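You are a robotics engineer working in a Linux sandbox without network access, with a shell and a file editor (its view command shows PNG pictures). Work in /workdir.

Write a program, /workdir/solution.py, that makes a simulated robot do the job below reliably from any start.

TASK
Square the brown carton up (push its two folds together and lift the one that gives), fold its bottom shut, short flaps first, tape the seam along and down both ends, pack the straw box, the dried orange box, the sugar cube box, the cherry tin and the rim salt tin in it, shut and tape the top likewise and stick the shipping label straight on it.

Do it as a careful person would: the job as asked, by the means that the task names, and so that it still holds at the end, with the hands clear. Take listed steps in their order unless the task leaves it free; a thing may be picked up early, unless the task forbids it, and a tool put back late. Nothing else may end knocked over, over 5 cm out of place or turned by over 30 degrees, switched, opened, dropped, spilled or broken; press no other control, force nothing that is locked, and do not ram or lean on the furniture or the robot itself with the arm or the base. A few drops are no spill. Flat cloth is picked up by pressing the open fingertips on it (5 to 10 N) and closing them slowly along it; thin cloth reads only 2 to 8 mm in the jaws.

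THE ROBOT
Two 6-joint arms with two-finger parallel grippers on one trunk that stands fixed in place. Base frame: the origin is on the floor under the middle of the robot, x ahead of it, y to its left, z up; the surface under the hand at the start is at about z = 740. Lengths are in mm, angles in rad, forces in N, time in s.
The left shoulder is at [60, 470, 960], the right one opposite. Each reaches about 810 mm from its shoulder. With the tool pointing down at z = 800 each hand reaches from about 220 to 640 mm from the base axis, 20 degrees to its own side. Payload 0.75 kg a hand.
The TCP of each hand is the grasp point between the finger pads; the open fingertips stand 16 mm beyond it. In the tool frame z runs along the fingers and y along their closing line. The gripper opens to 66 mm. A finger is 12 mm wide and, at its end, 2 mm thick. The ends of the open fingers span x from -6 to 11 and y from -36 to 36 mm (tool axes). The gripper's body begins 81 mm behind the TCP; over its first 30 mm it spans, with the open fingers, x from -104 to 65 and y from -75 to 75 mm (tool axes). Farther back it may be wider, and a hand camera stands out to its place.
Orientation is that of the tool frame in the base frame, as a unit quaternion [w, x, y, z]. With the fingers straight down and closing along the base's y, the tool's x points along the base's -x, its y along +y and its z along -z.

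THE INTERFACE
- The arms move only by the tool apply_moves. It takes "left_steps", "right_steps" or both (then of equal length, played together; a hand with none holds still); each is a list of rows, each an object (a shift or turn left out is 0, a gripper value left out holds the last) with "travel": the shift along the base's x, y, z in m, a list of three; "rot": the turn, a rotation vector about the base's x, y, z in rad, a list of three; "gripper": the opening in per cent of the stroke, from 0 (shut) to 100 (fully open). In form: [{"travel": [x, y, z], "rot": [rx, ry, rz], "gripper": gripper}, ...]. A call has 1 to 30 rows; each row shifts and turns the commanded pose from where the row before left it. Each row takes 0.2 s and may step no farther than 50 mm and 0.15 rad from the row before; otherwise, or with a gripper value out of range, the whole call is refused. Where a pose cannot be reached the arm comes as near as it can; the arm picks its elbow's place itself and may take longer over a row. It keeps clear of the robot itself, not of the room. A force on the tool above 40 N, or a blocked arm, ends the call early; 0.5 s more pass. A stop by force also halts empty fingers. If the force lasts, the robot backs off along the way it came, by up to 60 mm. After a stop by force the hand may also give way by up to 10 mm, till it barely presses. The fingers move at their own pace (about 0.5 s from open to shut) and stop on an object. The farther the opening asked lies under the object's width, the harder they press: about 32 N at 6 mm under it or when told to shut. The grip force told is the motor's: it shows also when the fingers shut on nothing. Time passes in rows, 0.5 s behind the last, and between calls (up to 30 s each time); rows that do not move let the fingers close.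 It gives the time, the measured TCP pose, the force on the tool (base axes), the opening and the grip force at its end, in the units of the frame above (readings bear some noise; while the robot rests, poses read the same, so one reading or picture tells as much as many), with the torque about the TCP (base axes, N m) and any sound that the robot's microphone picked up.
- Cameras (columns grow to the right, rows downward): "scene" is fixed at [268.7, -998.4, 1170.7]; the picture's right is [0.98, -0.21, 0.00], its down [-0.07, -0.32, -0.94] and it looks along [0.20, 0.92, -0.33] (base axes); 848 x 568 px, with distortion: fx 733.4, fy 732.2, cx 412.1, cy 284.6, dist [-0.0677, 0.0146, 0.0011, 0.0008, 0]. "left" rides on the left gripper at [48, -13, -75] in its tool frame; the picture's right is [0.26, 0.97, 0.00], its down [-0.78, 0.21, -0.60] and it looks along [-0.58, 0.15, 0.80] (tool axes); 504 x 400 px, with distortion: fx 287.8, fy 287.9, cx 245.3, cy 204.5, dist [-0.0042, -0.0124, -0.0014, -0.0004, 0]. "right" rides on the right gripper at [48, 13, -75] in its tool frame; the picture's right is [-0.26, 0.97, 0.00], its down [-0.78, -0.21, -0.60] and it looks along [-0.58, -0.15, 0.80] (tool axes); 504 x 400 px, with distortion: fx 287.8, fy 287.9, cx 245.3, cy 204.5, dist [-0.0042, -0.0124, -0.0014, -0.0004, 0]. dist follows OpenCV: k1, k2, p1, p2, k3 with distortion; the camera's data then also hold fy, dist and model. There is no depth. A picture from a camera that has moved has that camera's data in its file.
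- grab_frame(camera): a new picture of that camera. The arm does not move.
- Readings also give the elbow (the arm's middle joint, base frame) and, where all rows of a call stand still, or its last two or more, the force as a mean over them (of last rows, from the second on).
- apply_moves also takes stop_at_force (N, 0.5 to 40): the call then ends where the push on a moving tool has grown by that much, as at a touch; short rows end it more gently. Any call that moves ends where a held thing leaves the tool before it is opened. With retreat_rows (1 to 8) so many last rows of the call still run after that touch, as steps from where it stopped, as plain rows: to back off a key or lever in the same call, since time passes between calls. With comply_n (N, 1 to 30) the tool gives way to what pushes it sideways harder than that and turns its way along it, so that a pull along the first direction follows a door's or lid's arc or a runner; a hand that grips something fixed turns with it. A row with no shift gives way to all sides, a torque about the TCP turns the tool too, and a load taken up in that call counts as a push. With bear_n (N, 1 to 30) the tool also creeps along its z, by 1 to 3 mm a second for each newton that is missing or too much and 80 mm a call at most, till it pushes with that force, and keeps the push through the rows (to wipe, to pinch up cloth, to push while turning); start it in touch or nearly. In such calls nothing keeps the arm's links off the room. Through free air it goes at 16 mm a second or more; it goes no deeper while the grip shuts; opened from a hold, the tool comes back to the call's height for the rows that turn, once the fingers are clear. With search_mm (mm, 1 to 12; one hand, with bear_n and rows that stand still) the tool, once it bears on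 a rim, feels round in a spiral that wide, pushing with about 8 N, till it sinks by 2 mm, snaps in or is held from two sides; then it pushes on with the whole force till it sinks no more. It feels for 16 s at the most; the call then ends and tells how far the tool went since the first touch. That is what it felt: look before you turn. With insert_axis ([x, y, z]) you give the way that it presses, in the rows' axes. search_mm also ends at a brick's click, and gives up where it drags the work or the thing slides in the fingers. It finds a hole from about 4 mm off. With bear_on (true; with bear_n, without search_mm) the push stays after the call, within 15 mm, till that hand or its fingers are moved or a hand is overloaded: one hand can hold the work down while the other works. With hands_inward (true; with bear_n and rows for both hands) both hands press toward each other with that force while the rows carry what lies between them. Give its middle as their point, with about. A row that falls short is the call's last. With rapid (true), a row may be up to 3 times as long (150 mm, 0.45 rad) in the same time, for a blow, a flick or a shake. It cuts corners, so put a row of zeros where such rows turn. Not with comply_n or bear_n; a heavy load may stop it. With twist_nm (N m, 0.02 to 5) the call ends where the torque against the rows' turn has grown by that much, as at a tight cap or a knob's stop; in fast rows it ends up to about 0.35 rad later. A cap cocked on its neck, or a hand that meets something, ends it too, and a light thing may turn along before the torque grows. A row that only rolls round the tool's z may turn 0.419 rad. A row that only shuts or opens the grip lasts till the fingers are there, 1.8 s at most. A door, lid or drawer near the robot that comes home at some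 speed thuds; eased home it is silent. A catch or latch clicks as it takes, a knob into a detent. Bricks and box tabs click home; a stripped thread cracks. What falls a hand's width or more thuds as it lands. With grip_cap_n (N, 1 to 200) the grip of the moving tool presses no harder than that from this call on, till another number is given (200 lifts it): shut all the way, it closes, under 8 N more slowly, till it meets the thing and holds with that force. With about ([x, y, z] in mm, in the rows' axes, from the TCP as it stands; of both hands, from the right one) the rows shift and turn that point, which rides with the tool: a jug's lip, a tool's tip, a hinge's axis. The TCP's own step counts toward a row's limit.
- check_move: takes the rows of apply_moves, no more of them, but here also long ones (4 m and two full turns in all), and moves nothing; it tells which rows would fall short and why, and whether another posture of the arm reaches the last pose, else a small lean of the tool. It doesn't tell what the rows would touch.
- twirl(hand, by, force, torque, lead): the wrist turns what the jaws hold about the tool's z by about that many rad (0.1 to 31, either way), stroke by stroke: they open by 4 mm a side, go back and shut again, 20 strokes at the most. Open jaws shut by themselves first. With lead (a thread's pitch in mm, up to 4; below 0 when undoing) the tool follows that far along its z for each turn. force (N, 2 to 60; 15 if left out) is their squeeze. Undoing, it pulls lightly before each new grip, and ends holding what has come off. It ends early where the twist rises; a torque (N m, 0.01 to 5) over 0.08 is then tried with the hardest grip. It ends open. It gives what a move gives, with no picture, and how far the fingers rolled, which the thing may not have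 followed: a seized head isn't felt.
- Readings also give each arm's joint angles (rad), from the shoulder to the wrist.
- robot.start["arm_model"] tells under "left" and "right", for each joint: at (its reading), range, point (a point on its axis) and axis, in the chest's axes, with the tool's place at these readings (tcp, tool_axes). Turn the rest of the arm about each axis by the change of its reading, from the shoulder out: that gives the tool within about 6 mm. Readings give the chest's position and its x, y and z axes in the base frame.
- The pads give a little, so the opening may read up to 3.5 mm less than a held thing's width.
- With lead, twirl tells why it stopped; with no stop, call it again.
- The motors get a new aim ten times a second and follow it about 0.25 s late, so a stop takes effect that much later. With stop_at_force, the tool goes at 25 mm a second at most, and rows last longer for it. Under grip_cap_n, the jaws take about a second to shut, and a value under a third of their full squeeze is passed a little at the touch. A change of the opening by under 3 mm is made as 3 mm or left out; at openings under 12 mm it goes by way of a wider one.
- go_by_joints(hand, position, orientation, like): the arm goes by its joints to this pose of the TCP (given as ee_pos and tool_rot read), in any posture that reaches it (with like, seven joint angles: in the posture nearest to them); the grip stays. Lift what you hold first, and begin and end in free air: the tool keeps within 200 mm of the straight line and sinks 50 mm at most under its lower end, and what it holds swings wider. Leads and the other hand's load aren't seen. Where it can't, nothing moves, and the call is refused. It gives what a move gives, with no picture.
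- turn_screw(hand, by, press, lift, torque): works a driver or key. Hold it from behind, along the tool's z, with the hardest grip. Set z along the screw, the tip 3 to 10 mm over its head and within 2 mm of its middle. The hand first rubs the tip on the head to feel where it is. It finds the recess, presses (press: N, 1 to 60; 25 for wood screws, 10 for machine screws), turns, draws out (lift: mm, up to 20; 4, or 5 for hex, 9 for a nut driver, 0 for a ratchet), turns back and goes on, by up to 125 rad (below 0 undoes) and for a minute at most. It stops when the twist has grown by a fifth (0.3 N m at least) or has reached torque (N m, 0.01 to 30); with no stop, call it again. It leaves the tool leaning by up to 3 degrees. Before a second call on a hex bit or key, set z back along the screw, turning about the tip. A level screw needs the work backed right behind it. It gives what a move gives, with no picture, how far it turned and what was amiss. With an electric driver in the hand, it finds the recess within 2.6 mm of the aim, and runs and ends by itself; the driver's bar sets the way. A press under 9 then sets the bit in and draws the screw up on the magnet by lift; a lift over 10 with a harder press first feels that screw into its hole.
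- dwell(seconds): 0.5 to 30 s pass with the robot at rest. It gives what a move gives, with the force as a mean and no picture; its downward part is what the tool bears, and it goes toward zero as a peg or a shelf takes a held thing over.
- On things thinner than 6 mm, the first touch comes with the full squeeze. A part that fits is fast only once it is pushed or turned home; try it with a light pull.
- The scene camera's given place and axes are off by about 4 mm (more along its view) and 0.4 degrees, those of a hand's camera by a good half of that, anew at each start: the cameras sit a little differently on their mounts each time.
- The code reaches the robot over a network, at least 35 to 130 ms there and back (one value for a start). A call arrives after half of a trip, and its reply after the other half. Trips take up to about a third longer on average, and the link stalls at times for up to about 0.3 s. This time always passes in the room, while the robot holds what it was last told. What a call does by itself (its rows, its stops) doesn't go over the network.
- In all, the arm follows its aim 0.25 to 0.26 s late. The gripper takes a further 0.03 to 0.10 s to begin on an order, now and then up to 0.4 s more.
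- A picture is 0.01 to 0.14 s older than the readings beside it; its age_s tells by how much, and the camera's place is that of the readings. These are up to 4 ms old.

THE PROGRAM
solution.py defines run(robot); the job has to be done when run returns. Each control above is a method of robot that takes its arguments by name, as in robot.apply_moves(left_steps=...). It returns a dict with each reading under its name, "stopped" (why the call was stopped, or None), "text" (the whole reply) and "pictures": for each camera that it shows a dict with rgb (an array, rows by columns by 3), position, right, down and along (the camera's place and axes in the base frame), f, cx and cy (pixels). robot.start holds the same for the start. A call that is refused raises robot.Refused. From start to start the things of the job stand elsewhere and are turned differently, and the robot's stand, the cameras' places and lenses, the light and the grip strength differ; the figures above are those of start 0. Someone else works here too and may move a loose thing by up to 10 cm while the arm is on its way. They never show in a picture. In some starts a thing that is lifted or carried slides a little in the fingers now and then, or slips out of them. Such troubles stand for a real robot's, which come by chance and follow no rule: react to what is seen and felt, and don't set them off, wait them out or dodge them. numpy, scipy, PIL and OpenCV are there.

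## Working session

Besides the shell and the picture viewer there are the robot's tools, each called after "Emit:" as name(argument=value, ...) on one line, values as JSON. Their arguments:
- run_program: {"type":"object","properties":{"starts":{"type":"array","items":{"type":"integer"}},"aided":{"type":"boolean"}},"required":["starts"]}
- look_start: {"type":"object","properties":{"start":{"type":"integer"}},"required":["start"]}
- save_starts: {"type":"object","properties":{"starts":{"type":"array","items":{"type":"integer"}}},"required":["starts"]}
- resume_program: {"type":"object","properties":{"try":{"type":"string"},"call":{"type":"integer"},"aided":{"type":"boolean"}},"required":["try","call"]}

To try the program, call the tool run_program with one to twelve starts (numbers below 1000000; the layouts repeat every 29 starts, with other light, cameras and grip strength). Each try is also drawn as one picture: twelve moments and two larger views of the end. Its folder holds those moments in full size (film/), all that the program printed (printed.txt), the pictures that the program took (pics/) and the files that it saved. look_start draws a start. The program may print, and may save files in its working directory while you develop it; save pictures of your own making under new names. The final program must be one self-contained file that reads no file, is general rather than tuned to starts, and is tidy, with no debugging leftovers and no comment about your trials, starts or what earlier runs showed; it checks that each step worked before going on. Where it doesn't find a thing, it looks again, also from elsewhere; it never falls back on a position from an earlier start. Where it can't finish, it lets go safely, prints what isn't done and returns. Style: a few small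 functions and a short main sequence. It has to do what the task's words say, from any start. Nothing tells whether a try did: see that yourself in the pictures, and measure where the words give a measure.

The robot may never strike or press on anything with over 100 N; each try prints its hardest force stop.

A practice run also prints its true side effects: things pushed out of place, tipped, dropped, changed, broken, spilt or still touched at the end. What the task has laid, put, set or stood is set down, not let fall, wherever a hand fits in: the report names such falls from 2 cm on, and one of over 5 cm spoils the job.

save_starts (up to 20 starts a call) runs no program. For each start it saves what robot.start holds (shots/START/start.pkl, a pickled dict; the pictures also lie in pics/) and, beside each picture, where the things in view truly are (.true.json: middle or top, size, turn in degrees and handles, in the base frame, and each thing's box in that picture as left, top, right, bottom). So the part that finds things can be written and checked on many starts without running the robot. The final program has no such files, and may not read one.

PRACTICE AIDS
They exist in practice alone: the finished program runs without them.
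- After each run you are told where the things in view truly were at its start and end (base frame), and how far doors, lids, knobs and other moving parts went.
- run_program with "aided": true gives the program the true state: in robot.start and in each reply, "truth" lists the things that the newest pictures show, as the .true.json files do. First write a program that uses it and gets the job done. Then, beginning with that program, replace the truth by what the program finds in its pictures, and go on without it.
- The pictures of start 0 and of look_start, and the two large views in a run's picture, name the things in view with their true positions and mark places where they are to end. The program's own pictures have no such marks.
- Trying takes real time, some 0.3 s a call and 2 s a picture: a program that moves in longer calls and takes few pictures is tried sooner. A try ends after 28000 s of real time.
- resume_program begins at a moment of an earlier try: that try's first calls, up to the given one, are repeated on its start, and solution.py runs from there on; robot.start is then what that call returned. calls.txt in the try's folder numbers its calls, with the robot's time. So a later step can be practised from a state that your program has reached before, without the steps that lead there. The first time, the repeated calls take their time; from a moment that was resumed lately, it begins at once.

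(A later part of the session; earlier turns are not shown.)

```bash
cd /workdir; cat job.py
```

```text
from steps import *
from contextlib import suppress


# ---------------------------------------------------------------- sharing out the table

class Bench:
    """The things on the table, and the places where the carton has its short flaps folded, is taped and is packed."""

    def __init__(self, rig):
        self.flat, views = persist(3, lambda attempt: survey(rig), lambda: park(rig, *rig.arms))
        self.items, self.gun, self.label = all_items(), tape_gun(), shipping_label(self.flat)
        views += [look_at(rig, arm, *at) for arm, at in ((rig.left, (450, 380)), (rig.right, (500, -430)))]
        for thing in (*self.items, self.gun, self.label):
            if not thing.find(views[-2:]):
                thing.find(views)
            seek(rig, thing); rig.item(thing, 'seen')
        self.gun_home = self.gun.pose
        self.plan(rig)

    def plan(self, rig):
        corners = [apply(self.flat, block(0 * Z, (274, 410, 0)))] + [apply(item.pose, item.parts[0]) for item in self.items]
        self.sure = cv2.convexHull(np.vstack(corners)[:, :2].astype(np.float32))
        self.packed, self.carton = [], None
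        x = np.clip(410, self.flat[0, 3] - 60, self.flat[0, 3] + 40)
        self.short = max(((x, y, 3) for y in (-30, -10, 10)), key=lambda place: min(20, self.off_gun(place)))
        self.plan_taping(rig.right)

        def bother(place):
            landing = end_over_end(standing(*self.taping, ON_FLAPS), standing(*place, ON_BOTTOM))[-1]
            return (-min(15, clearance(hand_at(at_sides(landing, 25)[1], STROKE), self.gun.solids())),
                    sum(self.hinders(rig.left, item, item.pose, place) for item in self.items))

        self.packing = min(((x + more, 470 - np.sqrt(565 ** 2 - (x + more - 60) ** 2), heading)
                            for more in (0, -20, 20, 40) for heading in (85, 75, 100)), key=bother)

    def off_gun(self, place):
        return clearance(apply(standing(*place, 30), lattice((-124, -89, 0), (124, 89, 0), 15)), self.gun.solids())

    def plan_taping(self, arm):
        """The hand has to get to the gun beside the carton, and with it to both ends of the seam."""
        hand = np.vstack([hand_at(tool, 46) for tool in tipping(arm, self.gun.pose)])

        def merit(place):
            carton = standing(*place, ON_FLAPS)
            strokes = [[taping(carton, gun_grip(pitch), *stage) for stage in ((-END, -12, 14), (0, -12, 28), (END + 20, -35, 38))]
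                       for pitch in (41, 49)]
            return min(0.25, self.off_gun(place) / 80, clearance(hand, [upright_solid(carton)]) / 150,
                       *(ease(arm, stroke) for stroke in strokes))

        self.taping = max(product(self.short[0] - vec(0, 20, 35), range(-70, 11, 10), (60, 63, 66, 69)), key=merit); print('taping', self.taping, merit(self.taping))

    def solids(self, item, *more):
        """The table, and all else that a hand has to keep clear of while it takes this item."""
        others = [thing for thing in (*self.items, self.gun) if thing is not item and thing not in self.packed]
        return [(pose((500, 0, TABLE - 56)), (900, 2000, 100)), PLATFORM, *more,
                *(solid for thing in others for solid in thing.solids())]

    def hinders(self, arm, item, at, packing):
        """True if an item there is in the carton's way, or cannot be packed from there."""
        stops = [standing(*place, 0) for place in (self.short, self.taping, packing, self.short)]
        passage = [upright_solid(between(a, b, t)) for a, b in zip(stops, stops[1:]) for t in (0, 0.33, 0.67)]
        passage += [(self.flat @ pose(Y * 230), (50, 50, 100))] * (self.carton is None)
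        return (clearance(item.rim(at), passage) < 8
                or best_grip(arm, item, at, packing_grips(item), self.solids(item, upright_solid(stops[2])))[0] < 0.08)


def packing_grips(item):
    return [pose(axes=turn(Z, yaw)) @ item_grip(item, item.slot[2]) for yaw in yaws(item)]


def any_grips(item):
    """Grips from the plainest to the farthest reaching. A box that is taken askew turns square in the fingers."""
    end, askew = item.size[0] / 2 - 18, 0.9 * (STROKE - item.size[1]) + 10
    extras = [(0, 0)] + [(along, yaw) for yaw in (0, askew, -askew) for along in (end, -end)] * (not item.round)
    return [pose(X * along, turn(Z, yaw + more)) @ item_grip(item, pitch, tilt) for tilt in (0, 18, -18) for along, more in extras
            for pitch in (0, 20, -20, 35, -35, 50, -50) for yaw in yaws(item)]


def best_grip(arm, item, at, grips, solids, ample=0.18):
    """The first grip that leaves ample room, or else the roomiest, and that room: below 0 there is none."""
    best = -2, None
    for grip in grips:
        way = lifting(arm, at @ grip)
        room = ease(arm, way)
        if room > best[0]:
            best = max(best, (min(room, clearance(swept(arm, item, way), solids) / 40), grip), key=lambda option: option[0])
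        if best[0] > ample:
            break
    return best


def free_spot(arm, bench, item, grip, obstacle):
    """Where the table is sure to be, the item is no longer in the way, and the hand can set it down."""
    solids = bench.solids(item, (obstacle[0], np.add(obstacle[1], (20, 20, 0))))
    spots = sorted(((x, y) for x in range(240, 660, 20) for y in range(100, 600, 20)
                    if cv2.pointPolygonTest(bench.sure, (x, y), True) > item.size[1] / 4),
                   key=lambda spot: np.hypot(spot[0] - bench.flat[0, 3], spot[1] - 300))
    for margin in (25, 12):
        for at in (on_table(*spot, heading) for spot in spots for heading in range(0, 360, 30)):
            if (clearance(item.rim(at), solids[1:]) > margin and best_grip(arm, item, at, [grip], solids)[0] > 0.1
                    and not bench.hinders(arm, item, at, bench.packing)):
                return at
    raise Failed(f"there is no room for the {item.name}")


# ---------------------------------------------------------------- moving the items

def withdraw(rig, *arms):
    """Let go, lift the hands straight off and park them."""
    for arm in arms:
        rig.resync(arm)
        with suppress(Failed):
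            rig.grip(arm, min(STROKE, rig.width(arm) + 14), grip_cap_n=200)
            rig.go(arm, *(higher(arm, arm.goal, max(0, 1010 - arm.goal[2, 3]) * share) for share in (0.3, 1)))
    park(rig, *arms)


def pick_up(rig, arm, item, choose):
    """Take the item with the grip that choose() finds for the place where it lies. Returns that grip."""
    for _ in range(4):
        grip, expected = choose(), item.pose
        way = lifting(arm, item.pose @ grip)
        above(rig, {arm: way[-1]}, 0, {arm: STROKE})
        rig.go(arm, easiest(arm, [[way[0] @ pose(X * by)] for by in (30, 15, 0)], 0.05)[0], speed=180)
        found = item.find([rig.look(arm)], item.tumbled); rig.item(item, 'seen')
        if found and np.all(np.less(gap(expected, item.pose), (12, 0.2))):
            break
        rig.go(arm, way[-1], speed=180)
        seek(rig, item, not found)
        if np.all(np.less(gap(expected, item.pose), (6, 0.1))):
            above(rig, {arm: way[-1]}, 0, {arm: STROKE})
            break
    else:
        raise Failed(f"the {item.name} is not seen clearly")
    way = lifting(arm, item.pose @ grip)
    rig.go(arm, way[0], way[1], grip=STROKE if grip[1, 1] ** 2 < 0.95 and not item.round else opening(item))
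    rig.settle(arm)
    rig.go(arm, way[2], speed=60)
    rig.settle(arm, within=2.5)
    rig.grip(arm, 0, grip_cap_n=12); rig.item(item, 'gripped', arm, grip)
    if not holds(rig, arm, item):
        raise Failed(f"the fingers missed the {item.name}")
    rig.go(arm, shifted(way[2], Z * 10), speed=50)
    rig.go(arm, *way[3:], grip_cap_n=200); rig.item(item, 'lifted', arm, grip)
    return grip


def holds(rig, arm, item):
    return abs(rig.width(arm) - item.size[1] - 2) < 9


def set_down(rig, arm, item, way):
    """Follow the way to its end, or till the item meets the ground a little sooner, let go there and come back."""
    above(rig, {arm: way[0]}, 0)
    rig.go(arm, way[1])
    rig.settle(arm, within=2)
    rig.go(arm, *way[2:-1], speed=90)
    rig.settle(arm); rig.item(item, 'over', arm)
    with suppress(Failed):
        rig.go(arm, way[-1], speed=50); rig.item(item, 'down', arm)
    rig.grip(arm, rig.width(arm) + 14)
    rig.go(arm, *way[-2::-1]); rig.item(item, 'left', arm)


def carry(rig, arm, item, choose, way_for):
    """Pick the item up and set it down by the way that suits its grip. If that fails, it goes back where it was."""
    grip = pick_up(rig, arm, item, choose)
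    try:
        set_down(rig, arm, item, way_for(grip))
    except Failed:
        if holds(rig, arm, item):
            rig.go(arm, higher(arm, arm.goal, max(0, 990 - arm.goal[2, 3])))
            set_down(rig, arm, item, lowering(arm, item.pose @ grip))
        raise


def lowering(arm, tool):
    way = lifting(arm, shifted(tool, Z))
    return [way[-1], *way[:3]]


def move_item(rig, bench, arm, item, obstacle, spot):
    def choose():
        room, grip = best_grip(arm, item, item.pose, any_grips(item), bench.solids(item, obstacle))
        if room < 0.02:
            raise Failed(f"the {item.name} is out of reach")
        return grip

    def way_for(grip):
        targets.append(spot(grip))
        return lowering(arm, targets[0] @ grip)

    targets = []
    carry(rig, arm, item, choose, way_for)
    item.pose, item.floor = targets[0], targets[0][2, 3] - TABLE
    seek(rig, item)


def recover_item(rig, item):
    withdraw(rig, *rig.arms)
    seek(rig, item, True); rig.item(item, 'seen'); print(item.size)


def clear_away(rig, bench, item, obstacle):
    """Move an item that hinders. What the left hand cannot reach, the right one passes it by way of the flat carton."""
    left, right = rig.arms
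    if best_grip(left, item, item.pose, any_grips(item), bench.solids(item, obstacle))[0] < 0.08:
        middle = [on_table(bench.flat[0, 3], 0, heading, 11) for heading in range(0, 360, 30)]
        move_item(rig, bench, right, item, obstacle, lambda grip: max(middle, key=lambda at: min(
            ease(right, lifting(right, at @ grip)), best_grip(left, item, at, any_grips(item), [])[0])))
        park(rig, right)
    move_item(rig, bench, left, item, obstacle, lambda grip: free_spot(left, bench, item, grip, obstacle))


def pack(rig, bench, item):
    arm, walls = rig.left, upright_solid(bench.carton)

    def choose():
        for _ in range(3):
            room, grip = best_grip(arm, item, item.pose, packing_grips(item), bench.solids(item, walls), 0.4)
            if room > 0.03:
                return grip
            clear_away(rig, bench, item, walls)
        raise Failed(f"the {item.name} cannot be taken from where it lies")

    carry(rig, arm, item, choose, lambda grip: stowing(arm, bench.carton, item))


# ---------------------------------------------------------------- the job

def retry(rig, step, tries=3):
    return persist(tries, step, lambda: withdraw(rig, *rig.arms))


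def make_room(rig, bench):
    def clear(item):
        if bench.hinders(rig.left, item, item.pose, bench.packing):
            clear_away(rig, bench, item, (bench.flat, (274, 410, 20)))

    for item in bench.items:
        persist(4, lambda attempt: clear(item), lambda: recover_item(rig, item))
    park(rig, *rig.arms); rig.mark('cleared')


def erect(rig, bench):
    def find(*squares):
        bench.carton, square, _ = locate(rig, bench.carton, squares=squares); rig.where(bench.carton, square)
        return square

    def square(attempt):
        angle = find(2, 40, 65, 92)
        for _ in range(3):
            if angle < 80:
                bench.carton = open_further(rig, bench.carton, angle if angle > 12 else 2, attempt, bench.gun)
                angle = find(42, 65, 2) if angle < 20 else find(92, 65, 40)
        if angle < 80:
            raise Failed("the carton did not stay square")

    def stand(attempt):
        if attempt:
            square(attempt)
        if clearance(hand_at(at_ends(bench.carton, 22)[1], STROKE), bench.label.solids()) < 25:
            nudge(rig, bench.carton, 70)
            bench.carton = bench.carton @ pose(X * 70)
            find(92)
        goal = standing(*bench.short, ON_FLAPS)
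        stand_up(rig, bench.carton, goal)
        bench.carton = locate(rig, goal)[0]; rig.where(bench.carton)

    bench.carton = bench.flat @ pose(Y * (LENGTH + WIDTH) / 2) @ lying(2)
    retry(rig, square, 6); rig.mark('square')
    retry(rig, stand); rig.mark('stood')


def bring(rig, bench, place, upper):
    """Find the standing carton and slide it to this place. Returns the state of its upper flaps."""
    goal = standing(*place, bench.carton[2, 3] - TABLE)
    for _ in range(4):
        bench.carton, square, upper = locate(rig, bench.carton, upper); rig.where(bench.carton, square, upper)
        if np.all(np.less(gap(bench.carton, goal), (15, 0.1))) or any(upper[::2]):
            return upper
        swivel(rig, bench.carton, goal)
        bench.carton = goal
    raise Failed("the carton could not be slid into place")


def return_gun(rig, gun, home):
    """Lay the gun down at its home. If it has slipped from the hand elsewhere, take it up again for that."""
    def astray():
        seek(rig, gun); rig.item(gun, 'seen')
        return np.any(np.greater(gap(gun.pose, home), (28, 0.42)))

    if not has_gun(rig):
        withdraw(rig, rig.right)
        if not astray():
            return
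        take_gun(rig, gun)
    put_gun_back(rig, home)
    gun.pose = home
    if astray():
        raise Failed("the tape gun is not back in its place")


def tape(rig, bench, rips):
    """Tape the seam that the left hand holds shut. The gun goes back to its place whatever comes of it."""
    def fetch(attempt):
        take_gun(rig, bench.gun)
        grip = gun_in_hand(rig); print('in hand', rig.dbg); rig.mem['grip'] = grip; rig.mark('gun')
        return grip

    def put_back():
        persist(4, lambda attempt: return_gun(rig, bench.gun, bench.gun_home), lambda: rig.resync(rig.right))

    seek(rig, bench.gun); rig.item(bench.gun, 'seen')
    distance, angle = gap(bench.gun.pose, bench.gun_home)
    bench.gun_home = between(bench.gun.pose, bench.gun_home, 1 / max(1, distance / 25, angle / 0.3))
    try:
        tape_seam(rig, bench.carton, persist(3, fetch, put_back), rips)
    finally:
        put_back()


def close_end(rig, bench):
    def short_flaps(attempt):
        bring(rig, bench, bench.short, OPEN)
        fold_short_flaps(rig, bench.carton); rig.mark('short')
        if not all(bring(rig, bench, bench.taping, SHORT_SHUT)[1::2]):
            raise Failed("a short flap did not stay folded")

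    def seam(attempt):
        if np.any(np.less(rips, ENOUGH_RIPS)):
            flaps = bring(rig, bench, bench.taping, FLAP_STATES[-2]) if attempt else SHORT_SHUT
            fold_long_flaps(rig, bench.carton, flaps); rig.mark('long')
            check_shut([rig.right])
            tape(rig, bench, rips)
            lift(rig, rig.left, 100)
        check_shut(rig.arms)

    def check_shut(arms):
        bench.carton, square, flaps = locate(rig, bench.carton, SHUT, arms); rig.where(bench.carton, square, flaps)
        if flaps != SHUT:
            raise Failed("a long flap did not stay shut")

    rips = [0, 0, 0]
    bench.plan_taping(rig.right)
    retry(rig, short_flaps); rig.mark('swivelled')
    retry(rig, seam); rig.mark('taped')


def turn_upright(rig, bench):
    def turn_over(attempt):
        if attempt:
            bench.carton = locate(rig, bench.carton, SHUT)[0]
        goal = standing(*bench.packing, ON_BOTTOM)
        roll_over(rig, at_sides, end_over_end(bench.carton, goal), Y); rig.mark('flipped')
        bench.carton = locate(rig, goal)[0]

    retry(rig, turn_over)
    retry(rig, lambda attempt: bring(rig, bench, bench.packing, OPEN))
    park(rig, rig.right); rig.mark('upright')


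def fill(rig, bench):
    def stow(item, attempt):
        if attempt:
            bring(rig, bench, bench.packing, OPEN)
            park(rig, rig.right)
            if shows_inside(rig, bench.carton, item):
                return
            seek(rig, item, True); rig.item(item, 'seen'); print(item.size)
        pack(rig, bench, item)
        if not shows_inside(rig, bench.carton, item):
            raise Failed(f"the {item.name} is not in the carton")

    for item in bench.items:
        retry(rig, lambda attempt: stow(item, attempt), 5)
        bench.packed.append(item)
    rig.mark('filled')


def stick_label(rig, bench):
    left, right = rig.arms
    closed = bench.carton, (LENGTH + 2 * BOARD, WIDTH + 2 * BOARD, 2 * ON_BOTTOM)

    def merit(askew, pitch, along):
        spot = label_spot(bench.carton, along)
        taking, leaving = peeling(right, bench.label.pose, askew, pitch), laying(right, spot, label_grip(askew, STEEP))
        hand = np.vstack([hand_at(tool, 28) for tool in taking])
        return min(0.22, ease(right, taking), ease(right, leaving), ease(left, [dabbing(spot, -44)]),
                   clearance(apply(leaving[-4], HAND_BODY), [closed]) / 50,
                   clearance(hand, bench.gun.solids()) / 90, (clearance(hand, [PLATFORM]) + 6) / 50)

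    def take(attempt):
        seek(rig, bench.label); rig.item(bench.label, 'seen')
        choices = product((-15, -30, -8, -22, 0, -45), (20, 30), (25, 10, 45))
        askew, pitch, along = max((choice for choice in choices if choice[:2] not in tried), key=lambda choice: merit(*choice)); print('askew', askew, pitch, along, merit(askew, pitch, along))
        tried.append((askew, pitch))
        peel_label(rig, peeling(right, bench.label.pose, askew, pitch))
        grip = label_grip(askew, STEEP)
        hover = laying(right, label_spot(bench.carton, along), grip)[0]
        above(rig, {right: hover}, 100)
        rig.go(right, hover); rig.lab('hover')
        return along, inverse(label_at(rig, right.tool @ inverse(grip), PINCH, DROOP)) @ right.tool

    tried = []
    park(rig, left)
    along, grip = retry(rig, take)
    lay_label(rig, label_spot(bench.carton, along), grip)
    spot = label_spot(locate(rig, bench.carton, SHUT)[0], along)
    shift, askew = gap(label_at(rig, spot, 0 * Z, 0), spot); print('label off by', shift, np.degrees(askew)); rig.lab('end'); rig.angles()
    if askew > 0.14:
        raise Failed("the shipping label lies askew")


JOB = [("clearing the carton's way", make_room),
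       ("squaring the carton up", erect),
       ("shutting and taping the bottom", close_end),
       ("turning the carton upright", turn_upright),
       ("packing the five things", fill),
       ("shutting and taping the top", close_end),
       ("sticking the label on", stick_label)]


def run(robot):
    rig, to_do = Rig(robot), list(JOB)
    try:
        bench = Bench(rig); rig.mem['bench'] = bench; rig.mark('bench')
        while to_do:
            to_do[0][1](rig, bench)
            to_do.pop(0)
        print("The carton is packed, taped and labelled.")
    except Failed as trouble:
        print(f"Stopped, as {trouble}. Not done: {'; '.join(name for name, _ in to_do)}."); rig.snap()
    with suppress(Failed):
        withdraw(rig, *rig.arms)
```

```bash
cd /workdir; sed -n 1,330p steps.py
```

```text
from see import *
from itertools import product


# ---------------------------------------------------------------- squaring the carton and standing it up

def pusher(contact, push, lean, up=Z):
    """The fingers side by side, their tips at contact, leaning from -up towards push."""
    axes = axes_from(push * sin(lean) - up * cos(lean), x=push * cos(lean) + up * sin(lean))
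    return pose(contact, axes) @ pose((-np.interp(lean, (80, 100), (8.6, -1.2)), 0, -16))


def at_left_fold(arm, fold, square, press, lift=0, lean=24):
    """The shut fingers against the left fold, or so much higher on the wall."""
    contact = apply(fold, (0, -press, lift + np.interp(square, (10, 25, 45), (4, 6, 9))))
    push = min(bearing(-fold[:3, 1]), bearing(contact - arm.shoulder) - 30)
    return pusher(contact, level(push), lean + np.interp(square, (60, 85), (0, 5)))


def at_right_fold(fold, square, press, hover=10, deepest=40):
    """One fingertip behind the right fold, the other finger over the carton."""
    tilt = np.interp(square, (15, 45, 85, 120), (20, 30, 30, 22))
    below = min(STROKE * sin(tilt) - BOARD - hover, np.interp(square, (6, 60), (0.5, 40)), deepest)
    corner = vec(0, -LENGTH - WIDTH * cos(square) - BOARD * sin(square), BOARD + WIDTH * sin(square))
    tip = corner + vec(0, press + below * min(cos(square) / sin(square), 0.25), -below)
    swivel, pitch = np.interp(square, (45, 85), (-45, -35)), np.interp(square, (45, 85, 120), (10, 5, -20))
    axes = turn(Z, swivel) @ turn(X, tilt) @ turn(Y, pitch) @ turn(X, 180)
    return fold @ pose(tip, axes) @ pose((1.2, -STROKE / 2, -16))


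def both(rig, pairs, **options):
    return rig.move(dict(zip(rig.arms, zip(*pairs))), **options)


def lying(square):
    """The carton's middle, from its left fold on the table."""
    return pose((0, -LENGTH / 2 - WIDTH / 2 * cos(square), BOARD + WIDTH / 2 * sin(square)), LYING)


def fold_way(rig, fold, first):
    """Where the left fold is to be at each angle: it slides just so far that both hands reach."""
    def slid(square, by):
        return fold @ pose(-Y * by * np.interp(cos(square), (cos(85), cos(np.clip(first, 35, 80))), (1, 0)))

    slide = min(range(0, 171, 10), key=lambda by: max(stretch(rig.left, at_left_fold(rig.left, slid(85, by), 85, 0)),
                                                      stretch(rig.right, at_right_fold(slid(85, by), 135, 0)), 572))
    return lambda square: slid(square, slide)


def feel_down(rig, arm, tool, force=7):
    """Come down in small steps till the tool presses on something. Returns how far above the given pose its goal then is."""
    rig.go(arm, shifted(tool, Z * 6), speed=30)
    free = rig.force(arm)[2]
    for height in np.arange(4, -12, -1.7):
        rig.go(arm, shifted(tool, Z * height))
        if rig.force(arm)[2] > free + force:
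            break
    return height


def reach_folds(rig, fold, first, room):
    """Bring the hands beside the folds. The right one comes from over the carton, and edges the gun aside if it lacks room."""
    left, right = rig.arms
    way = [(at_left_fold(left, fold, first, -gap, lift), shifted(at_right_fold(fold, first, press if first < 20 else -12), Z * up))
           for gap, lift, press, up in ((10, 26, 20, 18), (4, 16, min(room, 6) - 22, 12), (0, 12, -12, 2))]
    above(rig, dict(zip(rig.arms, way[0])), 120, {left: 0, right: STROKE})
    both(rig, way[:1])
    both(rig, way[1:], speed=40)
    rig.settle(left, right, within=1.5)


def break_open(rig, fold, attempt):
    """Push the flat carton's folds together, lift the right one till the creases have given, and let it sink back.

    It gives only to a push in line with its creases, so the left fingertips stand on the table.
    The right fingertip lodges in the fold's notch, and comes free only when the carton rests."""
    left, right = rig.arms
    across, force, higher_by = fold(0)[:3, 1], min(18 + 1.5 * attempt, 22), (0, 1.5, -1.5)[attempt % 3]

    def hands(square, press=0, lift=0):
        return (at_left_fold(left, fold(square), square, press, table + lift + np.interp(square, (10, 25), (0, 3))),
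                shifted(at_right_fold(fold(square), square, press, deepest=12), Z * higher_by))

    def squeeze(force):
        return {left: -across * 0.9 * force, right: across * force}

    table = feel_down(rig, left, at_left_fold(left, fold(0), 2, 0))
    both(rig, [hands(2)], speed=40); rig.angles(f'down {table}')
    rig.bear(squeeze(force), 5)
    both(rig, map(hands, (6, 10)), speed=25)
    both(rig, map(hands, (15, 20, 25)), speed=50, loads=squeeze(0.7 * force)); rig.angles('25')
    both(rig, map(hands, (30, 35)), speed=70, loads=squeeze(10)); rig.angles('35'); rig.show(); print('apart', across @ (left.tool - left.goal - right.tool + right.goal)[:3, 3])
    if abs(across @ (left.tool - left.goal - right.tool + right.goal)[:3, 3]) > 11.5:
        both(rig, [hands(square, lift=6) for square in (25, 10, 4)], speed=70, loads=squeeze(0))
        raise Failed("the carton's folds did not give")
    both(rig, [hands(40, 2), hands(45, 3)], speed=70, loads=squeeze(0))
    both(rig, [hands(square, 3) for square in range(50, 86, 5)], speed=70); rig.angles('85'); rig.show('', right)
    rig.call("dwell", seconds=2)
    rig.go(right, *(at_right_fold(fold(85), square, -2, deepest=9) for square in range(80, 39, -5)), speed=70); rig.angles('back')
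    both(rig, [(at_left_fold(left, fold(85), 45, -8, 6), at_right_fold(fold(85), 42, -12, 40))], speed=50)


def overbend(rig, fold, first):
    """Push the half open carton so far past square that it springs back to it."""
    left, right = rig.arms
    end = fold(85)
    both(rig, [(at_left_fold(left, fold(a), a, 3 * (a > first)), at_right_fold(fold(a), a, 3 * (a > first)))
               for a in np.linspace(first, 85, 9)], speed=70); rig.angles('85'); rig.show('', right)
    rig.go(right, at_right_fold(end, 85, 2, -7), speed=40)
    rig.go(left, at_left_fold(left, end, 85, -7, 4), at_left_fold(left, end, 85, 0, 45, 44), speed=60)
    both(rig, [(at_left_fold(left, end, a, 50 * cos(a) - 2, 45, 44), at_right_fold(end, a, 3, -7))
               for a in range(90, 106, 5)], speed=50); rig.angles('105')
    rig.go(left, shifted(left.goal, end[:3, 1] * 130 + Z * 100))
    rig.go(right, *(at_right_fold(end, a, 0, -7) for a in range(110, 136, 5)), speed=70); rig.angles('135'); rig.show('', right)
    rig.call("dwell", seconds=11)
    rig.go(right, *(at_right_fold(end, a, -2, -3) for a in range(130, 89, -5)), speed=70)
    rig.go(right, at_right_fold(end, 90, -10, 60), speed=40)


def open_further(rig, carton, first, attempt, gun):
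    """Take the carton from flat to half open, or from there to square. Returns where it should then be."""
    left, right = rig.arms

    def room(fold):
        return clearance(hand_at(at_right_fold(fold(0), first, -12), STROKE), gun.solids())

    def merit(fold):
        return min(0.2, (room(fold) + 5) / 75, ease(right, [at_right_fold(fold(a), a, 0) for a in (first, 45, 85, 135)]),
                   ease(left, [at_left_fold(left, fold(a), a, 0) for a in (first, 45, 85)]))

    fold = carton @ inverse(lying(first))
    ways = {along: fold_way(rig, fold @ pose((along, 5, TABLE - fold[2, 3])), first) for along in (0, -15, 15, -30)}
    along, fold = max(ways.items(), key=lambda way: merit(way[1]))
    reach_folds(rig, fold(0), first, room(fold))
    if first < 20:
        break_open(rig, fold, attempt)
    else:
        overbend(rig, fold, first)
    above(rig, {arm: arm.goal for arm in rig.arms}, 60)
    return fold(85) @ pose(-X * along) @ lying(42 if first < 20 else 90)


def on_wall(carton, normal, up, lean, gap=0, at=(0, 0, 0)):
    """The open fingertips on the wall with this outward normal, the hand leaning towards up (carton's axes)."""
    reach = abs(normal @ vec(LENGTH, WIDTH, 0)) / 2 + BOARD + gap
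    return carton @ pusher(normal * reach + at, -normal, lean, up)


def roll_over(rig, hands, path, inward):
    """Press the carton between both hands, which hold only when nearly level, and take it through the air along the path.

    The right hand's open fingertips roll it, and the left one's shut tips are the pivot."""
    start, end, raised = path[0], path[-1], [shifted(at, Z * (TABLE + 180 - at[2, 3])) for at in path]

    def squeeze(at, force):
        return {arm: at[:3, :3] @ inward * arm.side * force for arm in rig.arms}

    above(rig, dict(zip(rig.arms, hands(start, 22))), 150, {rig.left: 0, rig.right: STROKE}); rig.angles('above')
    both(rig, [hands(start, 22), hands(start, 10)])
    rig.settle(*rig.arms); rig.angles('near')
    both(rig, [hands(start)], speed=30)
    rig.bear(squeeze(start, 13)); rig.angles('grip')
    both(rig, [hands(raised[0])], speed=80); rig.angles('lifted'); rig.show()
    for half in np.array_split(raised[1:], 2):
        both(rig, map(hands, half), loads=squeeze(half[-1], 13)); rig.angles('turned')
    both(rig, [hands(shifted(end, -Z * 2))], speed=50); rig.angles('down'); rig.show()
    rig.bear(squeeze(end, 0))
    both(rig, [hands(end, 25), hands(shifted(end, Z * 170), 40)]); rig.angles('free')


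def pivot(point):
    return pusher(point, level(-90), 105, -Z)


def nudge(rig, carton, by):
    """Push the lying carton so far to the left."""
    start, end = (on_wall(carton, -X, Y, 45, gap) for gap in (20, -by))
    above(rig, {rig.right: start}, 150, {rig.right: STROKE})
    rig.go(rig.right, start)
    rig.go(rig.right, end, shifted(end, carton[:3, 0] * -20), speed=50)
    lift(rig, rig.right, 150)


def at_ends(carton, gap=0):
    """Both hands high up on the lying carton's short walls."""
    at = vec(0, 51, -10)
    return pivot(apply(carton, at + X * (LENGTH / 2 + BOARD + gap))), on_wall(carton, -X, unit(Y - Z), 77, gap, at)


def stand_up(rig, start, end):
    """Stand the lying carton on its top flaps."""
    last = end @ pose(axes=turn(Z, -90) @ LYING)
    path = [between(start, last, share) @ pose(axes=turn(X, 90 * share)) for share in np.linspace(0, 1, 11)]
    roll_over(rig, at_ends, path, -X)


def at_sides(grip, gap=0):
    """Both hands on the long walls, round an axis through grip."""
    slant = turn(Y, -30)
    return (pivot(apply(grip, -Y * (WIDTH / 2 + BOARD + gap) - slant[:, 0] * 20)),
            on_wall(grip, Y, slant[:, 2], 90 - 13 * grip[2, :3] @ slant[:, 2], gap))


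def end_over_end(start, end):
    first, last = start @ pose(-Z * 26), end @ pose(Z * 26)
    return [between(first, last, share) @ pose(axes=turn(Y, 180 * share)) for share in np.linspace(0, 1, 13)]


def standing(x, y, heading, height):
    """The carton's middle, x towards its left end and z up."""
    return on_table(x, y, heading + 90, height)


ON_FLAPS, ON_BOTTOM = HINGE_HEIGHTS[0] + FLAP, HINGE_HEIGHTS[0] + BOARD / 2


def above(rig, tools, height=120, grips=None):
    rig.swing({arm: arm.solve(higher(arm, tool, height)) for arm, tool in tools.items()}, grips)


def hinge_of(carton, normal):
    """The middle of the upper hinge of the wall with this outward normal (carton's axes)."""
    return apply(carton, normal * (abs(normal @ vec(LENGTH, WIDTH, 0)) + BOARD) / 2 + Z * HINGE_HEIGHTS[int(abs(normal[0]))])


def on_flap(carton, normal, angle, axes, gap=0):
    """The shut fingertips on the outer face of a short flap that is folded in by this angle."""
    outward = carton[:3, :3] @ normal
    face = outward * cos(angle) + Z * sin(angle)
    contact = hinge_of(carton, normal) + (Z * cos(angle) - outward * sin(angle)) * 62 + face * (BOARD / 2 + gap)
    return pose(contact, axes) @ pose((-3.7 + 4.9 * np.clip(4 * face @ axes[:, 0], -1, 1), 0, -16))


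def folding(arm, carton):
    """The poses by which a hand folds in its short flap."""
    normal = X * arm.side
    inward = carton[:3, :3] @ -normal

    def way(lean, roll):
        axes = axes_from(inward * sin(lean) - Z * cos(lean), x=inward * roll)
        start = on_flap(carton, normal, 0, axes, 22)
        return [shifted(start, Z * 50), start] + [on_flap(carton, normal, a, axes) for a in np.linspace(0, 130, 15)]

    return easiest(arm, [way(lean, roll) for lean in (20, 10) for roll in (1, -1)], 0.2)


def fold_short_flaps(rig, carton):
    """Both at once, so that the carton doesn't slide, and so far in that they stay nearly shut."""
    ways = {arm: folding(arm, carton) for arm in rig.arms}
    above(rig, {arm: way[0] for arm, way in ways.items()}, 0, {arm: 0 for arm in rig.arms}); rig.angles('above')
    rig.move({arm: way[1:2] for arm, way in ways.items()})
    rig.settle(*rig.arms); rig.angles('near')
    rig.move({arm: way[2:] for arm, way in ways.items()}, speed=70); rig.angles('fold')
    rig.call("dwell", seconds=8)
    rig.move({arm: [way[-4], way[-6], higher(arm, way[-6], 130)] for arm, way in ways.items()}); rig.angles('off')


def wedge(arm, carton):
    """The poses by which the open fingers go between the short flaps, and so hold both down."""
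    along, across = carton[:3, 0], carton[:3, 1]

    def way(lean):
        axes = axes_from(-across * sin(20) - along * sin(lean) - Z * cos(20) * cos(lean), x=across)
        tips = carton[:3, 3] - across * 17 - along * 0.6 * lean + Z * (HINGE_HEIGHTS[1] - 19 - 0.2 * lean)
        tool = pose(tips, axes) @ pose((-3.7, 0, -16))
        return [shifted(tool, Z * 60) @ pose(-Z * 60), shifted(tool, Z * 50), tool]

    return easiest(arm, [way(lean) for lean in (0, 15, 28)])


def dragging(arm, carton, along):
    """The poses by which level fingers, lying on a long flap's edge, draw it shut in steps of 5 degrees."""
    inward = carton[:3, 1] * arm.side

    def way(askew):
        def on_edge(angle):
            edge = hinge_of(carton, Y * -arm.side) + carton[:3, 0] * along + (Z * cos(angle) + inward * sin(angle)) * FLAP
            axes = pusher(edge, turn(Z, askew) @ inward, np.interp(angle, (10, 45, 90), (82, 73, 63)))[:3, :3]
            return pose(edge + Z * BOARD / 2 * sin(angle), axes) @ pose((8, 0, 8))

        shutting = [on_edge(angle) for angle in range(0, 91, 5)]
        return [shifted(shutting[0], Z * 50), shifted(shutting[0], Z * 12), *shutting]

    return easiest(arm, [way(askew) for askew in (20, 35, 50)])


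def fold_long_flaps(rig, carton, flaps):
    """Shut one over the short flaps, then the other. The left hand stays on the seam."""
    left, right = rig.arms
    hold, first, second = wedge(right, carton), dragging(left, carton, 90), dragging(right, carton, -40)
    if any(flaps[::2]):
        hold = [hold[0], *[shifted(hold[1], Z * 70)] * 2]
    above(rig, {right: hold[0], left: first[0]}, 0, {right: STROKE, left: 0}); rig.angles('above')
    rig.move({right: hold[1:2], left: first[1:2]})
    rig.settle(left, right)
    rig.go(right, hold[2], speed=60); rig.angles('wedged')
    press(rig, left, first[2], 9)
    rig.go(left, *first[3:10], speed=50); rig.angles('drag')
    rig.go(right, hold[1], hold[0])
    rig.go(left, *first[10:], speed=50); rig.angles('first shut')
    helping = pose(apply(carton, (-30, -18, ON_BOTTOM)), hold[2][:3, :3]) @ pose((-8.6, 0, -16))
    rig.go(right, shifted(helping, Z * 12), grip=20)
    press(rig, right, helping, 7); rig.angles('helping')
    aside = shifted(first[-1], carton[:3, 1] * -42)
    lift(rig, left)
    rig.go(left, shifted(aside, Z * 14))
    press(rig, left, aside, 7); rig.angles('aside')
    lift(rig, right, 130)
    above(rig, {right: second[0]}, 0, {right: 0})
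    rig.go(right, second[1])
    press(rig, right, second[2], 9)
    rig.go(right, *second[3:10], speed=50); rig.angles('drag')
    rig.go(right, *second[10:], speed=50); rig.angles('second shut')
    lift(rig, left); rig.angles('left off')
    rig.go(left, shifted(holding_seam(carton, 50), Z * 14))
    press(rig, left, holding_seam(carton, 50), 12); rig.angles('clamped'); rig.show('',left)
    lift(rig, right, 120)
    rig.angles('off')


def holding_seam(carton, along):
    """The left hand lying low, its fingertips over the seam."""
    return pusher(apply(carton, (along, 10, ON_BOTTOM + 4)), turn(Z, 30) @ carton[:3, 1], 66)


def press(rig, arm, tool, force):
    """From just above, come down on something and push on it."""
    rig.settle(arm, within=2)
    rig.go(arm, tool, speed=25)
    rig.bear({arm: -Z * force}, 3)
```

```bash
cd /workdir; sed -n 330,605p steps.py
```

```text
    rig.bear({arm: -Z * force}, 3)


def lift(rig, arm, height=14):
    rig.bear({arm: 0 * Z}, 2)
    rig.go(arm, higher(arm, arm.goal, min(height, 40)), higher(arm, arm.goal, height))


def swivel(rig, start, end):
    """Pinch a standing flap and slide the carton round by it."""
    def way(arm, along, lean, roll):
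        axes = turn(Y, lean) @ turn(Z, roll) @ DOWN
        grip = inverse(start) @ pose(hinge_of(start, Y * -arm.side), start[:3, :3]) @ pose((along, 0, FLAP - 35), axes)
        held = [between(start, end, t) @ grip for t in np.linspace(0, 1, 7)]
        return [shifted(held[0], Z * 70), *held, shifted(held[-1], Z * 70)]

    options = [(arm, easiest(arm, [way(arm, along, lean, roll) for lean in (0, 20, -20, 35, -35)
                                   for along in (0, 45, -45, 90, -90) for roll in (0, 180)])) for arm in rig.arms]
    arm, poses = max(options, key=lambda option: ease(*option))
    above(rig, {arm: poses[0]}, 0, {arm: 40})
    rig.go(arm, poses[1])
    rig.settle(arm)
    rig.grip(arm, 0); rig.angles(f'pinched {rig.width(arm)}')
    rig.go(arm, *poses[2:-1], speed=90)
    rig.settle(arm); rig.angles('swivelled')
    rig.grip(arm, 40)
    rig.go(arm, poses[-1]); rig.angles('let go')


# ---------------------------------------------------------------- the tape gun

ROLLER, NOSE, HANDLE = vec(142, -50, 0), vec(153, -50, -27), vec(-44, -17, -12)      # x to its nose, z up as it lies
HANG, GUN_WEIGHT = 40, 4


def gun_grip(pitch):
    """The hand on the gun's handle, leaning towards the handle's end."""
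    return pose(HANDLE, turn(Y, -pitch) @ turn(X, 180)) @ pose(-Z * 10)


def tipping(arm, gun):
    """The gun is too heavy to be held level. So the hand lets it swivel on its nose, then draws it back and steeper."""
    def way(askew, draw):
        lying = gun @ pose(HANDLE + Z * 29, turn(Z, askew)) @ pose(-HANDLE)
        swivelling = [lying @ pose(NOSE, turn(Y, a)) @ pose(-NOSE) @ gun_grip(12 + a) for a in np.linspace(0, HANG - 12, 5)]
        steeper = [lying @ pose(NOSE - X * draw * a, turn(Y, HANG - 12 + a)) @ pose(-NOSE) @ gun_grip(HANG) for a in (9, 18, 26)]
        return [shifted(swivelling[0], Z * 45), *swivelling, *steeper, higher(arm, steeper[-1], 60)]

    return easiest(arm, [way(askew, draw) for draw in (2.5, 4, 5.5) for askew in (0, 4, -4, 8, -8, 12, -12, 15, -15)], 0.12)


def turning_round(arm, tool):
    """The poses that take the gun, as it was picked up, high over the table and round until it hangs."""
    spin = np.sign(arm.solve(tool)[5])
    start = bearing(tool[:3, 1]) + 90
    return [higher(arm, tool, 45)] + [
        pose((400, -420, 1080), turn(Z, start + (57 + 180 * spin - start) * t) @ turn(Y, 52 + 38 * t) @ gun_grip(HANG)[:3, :3])
        for t in np.linspace(0.2, 1, 9)]


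def take_gun(rig, gun):
    """Lift the gun off the table, and turn it till it hangs from the hand."""
    arm = rig.right
    way = tipping(arm, gun.pose)
    above(rig, {arm: way[0]}, 100, {arm: 46})
    rig.go(arm, way[0])
    rig.settle(arm)
    rig.go(arm, way[1], speed=50)
    rig.settle(arm)
    rig.grip(arm, 0, grip_cap_n=13); rig.gun('gripped')
    if not has_gun(rig):
        raise Failed("the fingers missed the tape gun's handle")
    rig.go(arm, *way[2:6], speed=60, loads={arm: Z * GUN_WEIGHT / 2})
    rig.grip(arm, 0, grip_cap_n=200); rig.gun('tight')
    rig.go(arm, *way[6:], speed=80, loads={arm: Z * GUN_WEIGHT}); rig.gun('lifted')
    rig.go(arm, *turning_round(arm, way[-1])); rig.gun('hanging')


def has_gun(rig):
    return 15 < rig.width(rig.right) < 32


def put_gun_back(rig, place):
    """Take the gun high up from wherever the hand has it, and lay it down there."""
    arm = rig.right
    way = tipping(arm, place)
    high = turning_round(arm, way[-1])
    rig.go(arm, shifted(arm.goal, Z * max(0, high[-1][2, 3] - arm.goal[2, 3])), loads={arm: Z * GUN_WEIGHT})
    rig.swing({arm: arm.solve(high[-1], arm.q)}, speed=120)
    rig.go(arm, *high[::-1], way[-1]); rig.gun('back')
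    rig.go(arm, *(shifted(tool, Z * 18) for tool in way[8:5:-1]), way[5], speed=80); rig.gun('nose down')
    rig.grip(arm, 0, grip_cap_n=13)
    rig.go(arm, *way[4:1:-1], shifted(way[1], Z * 2), speed=50, loads={arm: 0 * Z}); rig.gun('lying')
    rig.grip(arm, 46, grip_cap_n=200)
    rig.go(arm, way[0], higher(arm, way[0], 100)); rig.gun('let go')


END = LENGTH / 2 + BOARD + 12      # the roller's middle when it is on an end wall
ENOUGH_RIPS = 1, 4, 2


def taping(carton, grip, along, down, lean):
    """The hand that has the roller so far along the seam and down from the top, and the handle leaning ahead."""
    axes = turn(Y, lean) @ np.column_stack([-Z, -X, Y])
    return carton @ pose((along, 0, ON_BOTTOM - down), axes) @ pose(-ROLLER) @ grip


def tape_seam(rig, carton, grip, rips):
    """Up the right end, along the seam and down the left end, where the blade cuts the tape.

    Tape is heard to rip off the roll as it sticks, and rips counts that for each of the three stretches."""
    left, right = rig.arms
    ahead = carton[:3, 0]

    def roll(stages, push=0 * Z, speed=50):
        way = [taping(carton, grip, *stage) for stage in stages]
        lever = apply(way[-1] @ inverse(grip), ROLLER) - way[-1][:3, 3]
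        rig.go(right, *way, speed=speed, loads={right: np.r_[push + Z * GUN_WEIGHT, np.cross(lever, push)]}); rig.tp(carton, stages[-1])

    def stuck(stretch):
        rips[stretch] += rig.heard.count("rip")
        rig.heard = ""
        return rips[stretch] >= ENOUGH_RIPS[stretch]

    def on_end(side, lean, down, *runs):
        """The roller would catch on the carton's edge, so it begins each run from outside."""
        for force, (start, end) in product((6.5, 9, 12), runs):
            roll([(side * (END + 12), down, lean)] * 2)
            roll([(side * (END + 12), start, lean)], speed=80)
            rig.settle(right)
            roll([(side * END, start, lean)] * 4, -ahead * side * force)
            roll([(side * END, end, lean)], -ahead * side * force)
            down = end
            if end == runs[-1][1] and stuck(1 + side):
                return
        raise Failed("the tape did not stick to the carton's end")

    hanging, clear, rig.heard = right.goal, min(55, carton[2, 3] + ON_BOTTOM - TABLE - 135), ""
    rig.bear({left: -Z * 12}, 2)
    rig.go(right, shifted(taping(carton, grip, -END - 25, clear, 14), carton[:3, 1] * 140))
    roll([(-END - 22, clear, 14), (-END - 16, 55, 11)], speed=120)
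    on_end(-1, 11, 55, (55, 8))
    roll([(-END, -12, 14), (-END + 12, -18, 15), (-108, -15, 16)])
    roll([(-108, -12, 16)] * 3, -Z * 7)
    roll([(-60, -12, 20)], -Z * 7)
    lift(rig, left)
    aside = shifted(holding_seam(carton, 20), carton[:3, 1] * -65)
    rig.go(left, shifted(aside, Z * 14))
    press(rig, left, aside, 12)
    roll([(0, -12, 28), (118, -12, 53)], -Z * 7, 60)
    roll([(END - 8, -19, 54), (END + 12, -12, 55)])
    if not stuck(1):
        raise Failed("too little tape stuck to the seam")
    on_end(1, 55, -12, (9, 9), (27, 60))
    roll([(END + 10, 60, 46), (END + 22, 58, 40), (END + 20, -35, 38)], speed=100)
    rig.go(right, shifted(hanging, Z * (right.goal[2, 3] + 45 - hanging[2, 3])))
    print('rips', rips, 'snap' in rig.heard)


# ---------------------------------------------------------------- packing

FLOOR = -HINGE_HEIGHTS[1] + BOARD / 2


def item_grip(item, pitch, tilt=0):
    """The pads on the item's sides, the hand leaning towards its camera by pitch and sideways by tilt."""
    return pose(Z * (item.size[2] - 10), turn(X, tilt) @ turn(Y, pitch) @ turn(X, 180)) @ pose((-3.5, 0, -8))


def opening(item):
    return min(STROKE, item.size[1] + 20)


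def lifting(arm, tool):
    """The poses by which the hand comes to a grasp, and lifts what it took higher than the carton."""
    return [tool @ pose(-Z * 130), tool @ pose(-Z * 35), tool, *(higher(arm, tool, height) for height in (50, 130, 225))]


def yaws(item):
    return range(0, 360, 20) if item.round else (0, 180)


def swept(arm, item, way):
    """Points of the hand along its way, and of the forearm at the grasp."""
    wrist = apply(way[2], -Z * HAND)
    forearm = wrist - Z * 25 + np.outer((50, 100, 150), unit(arm.shoulder + Z * 100 - wrist))
    return np.vstack([hand_at(tool, opening(item)) for tool in way[:5]] + [forearm])


def stowing(arm, carton, item):
    """The poses that lower an item to its slot. The hand only just fits between the long flaps, so it tilts to a lane."""
    along, across, pitch = item.slot
    half, side = item.size[1] / 2, np.sign(across)
    tilt = np.degrees(np.arcsin(across / (item.size[2] - 5 + 100 * cos(pitch))))
    tool = carton @ pose((along, across - side * half, FLOOR + 2), turn(X, tilt)) @ pose(Y * side * half) @ item_grip(item, pitch)
    rail = tool @ pose(-Z * 92)
    entry = pose(rail[:3, 3] - carton[:3, 0] * 0.25 * along, carton[:3, :3] @ item_grip(item, max(pitch, 0))[:3, :3])
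    inside = [shifted(between(entry, rail, share) @ pose(Z * 92), Z * height) for share, height in ((0, 105), (1, 40), (1, 0))]
    return [higher(arm, inside[0], 120), higher(arm, inside[0], 50), *inside]


def upright_solid(carton):
    return pose((*carton[:2, 3], TABLE + 95), carton[:3, :3]), (LENGTH + 12, WIDTH + 12, 190)


# ---------------------------------------------------------------- the label

PINCH = vec(15 - LABEL[0] / 2, 0, 0)      # where the fingertips hold the label, from its middle
STIFF, LOOSE = 23, 76      # beyond them, so much of it stays straight and so much hangs
STEEP, DROOP = 52, 58      # the hand's pitch when it lays the label, and the label's


def label_grip(askew, pitch):
    """One finger under the label's edge and one over it, pointing along it and down."""
    return pose(PINCH, turn(Y, pitch) @ turn(Z, askew) @ np.column_stack([Y, Z, X])) @ pose((-3.7, 0, -16))


def label_spot(carton, along):
    """Where the label belongs: on one flap, along the seam."""
    return carton @ pose((along, 42, ON_BOTTOM))


def peeling(arm, label, askew, pitch):
    """The poses by which the hand comes to the label's free edge, and lifts it off the feeder."""
    tool = label @ pose(Z * 75) @ label_grip(askew, pitch)
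    return [higher(arm, tool @ pose(-Z * 36), 130), tool @ pose(-Z * 36), tool, shifted(tool, Z * 80), higher(arm, tool, 170)]


def laying(arm, spot, grip):
    """The poses that swing the hanging label down about its far edge, and draw the hand away."""
    arc = [spot @ pose((STIFF * (1 - cos(STEEP)) + LOOSE * (1 - cos(a)), 0, STIFF * sin(STEEP) + LOOSE * sin(a) + a / 12)) @ grip
           for a in np.linspace(DROOP + 4, 0, 8)]
    clear = shifted(arc[-1], -spot[:3, 0] * 30 + Z * 4)
    return [higher(arm, arc[0], 25), *arc, clear, higher(arm, clear, 40), higher(arm, clear, 130)]


def dabbing(spot, along, height=0):
    """The left fingertips side by side on the label."""
    push = turn(Z, -20) @ -spot[:3, 0]
    return pose(apply(spot, (along, 0, height)), axes_from(push * sin(42) - Z * cos(42), x=-push)) @ pose((-8.6, 0, -16))


def peel_label(rig, way):
    arm = rig.right
    above(rig, {arm: way[0]}, 0, {arm: 28})
    rig.go(arm, way[1])
    rig.settle(arm)
    rig.go(arm, way[2], speed=40)
    rig.settle(arm)
    rig.grip(arm, 0); rig.lab('pinched')
    rig.go(arm, *way[3:], speed=60); rig.lab('peeled')


def lay_label(rig, spot, grip):
    """Lay the label down, hold it with the left hand while the right one comes free, and press it on all along."""
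    left, right = rig.arms
    way = laying(right, spot, grip)

    def dab(opening, *alongs):
        for along in alongs:
            lift(rig, left)
            rig.go(left, dabbing(spot, along, 14), grip=opening)
            press(rig, left, dabbing(spot, along), 8); rig.lab('dabbed')

    above(rig, {left: dabbing(spot, 42)}, 130, {left: 44})
    rig.go(right, way[1])
    rig.settle(right)
    rig.go(right, *way[2:-3], speed=40); rig.lab('laid'); rig.show('', left)
    dab(44, 42, 20, 0)
    rig.go(right, right.goal @ pose(Y * 5), grip=13); rig.lab('opened')
    rig.go(right, *way[-3:-1], speed=30); rig.lab('drawn'); rig.show('', left)
    rig.go(right, way[-1])
    park(rig, right)
    dab(44, -24, -44)
    dab(6, -44, -15, 15, 44)
    lift(rig, left, 120)
```

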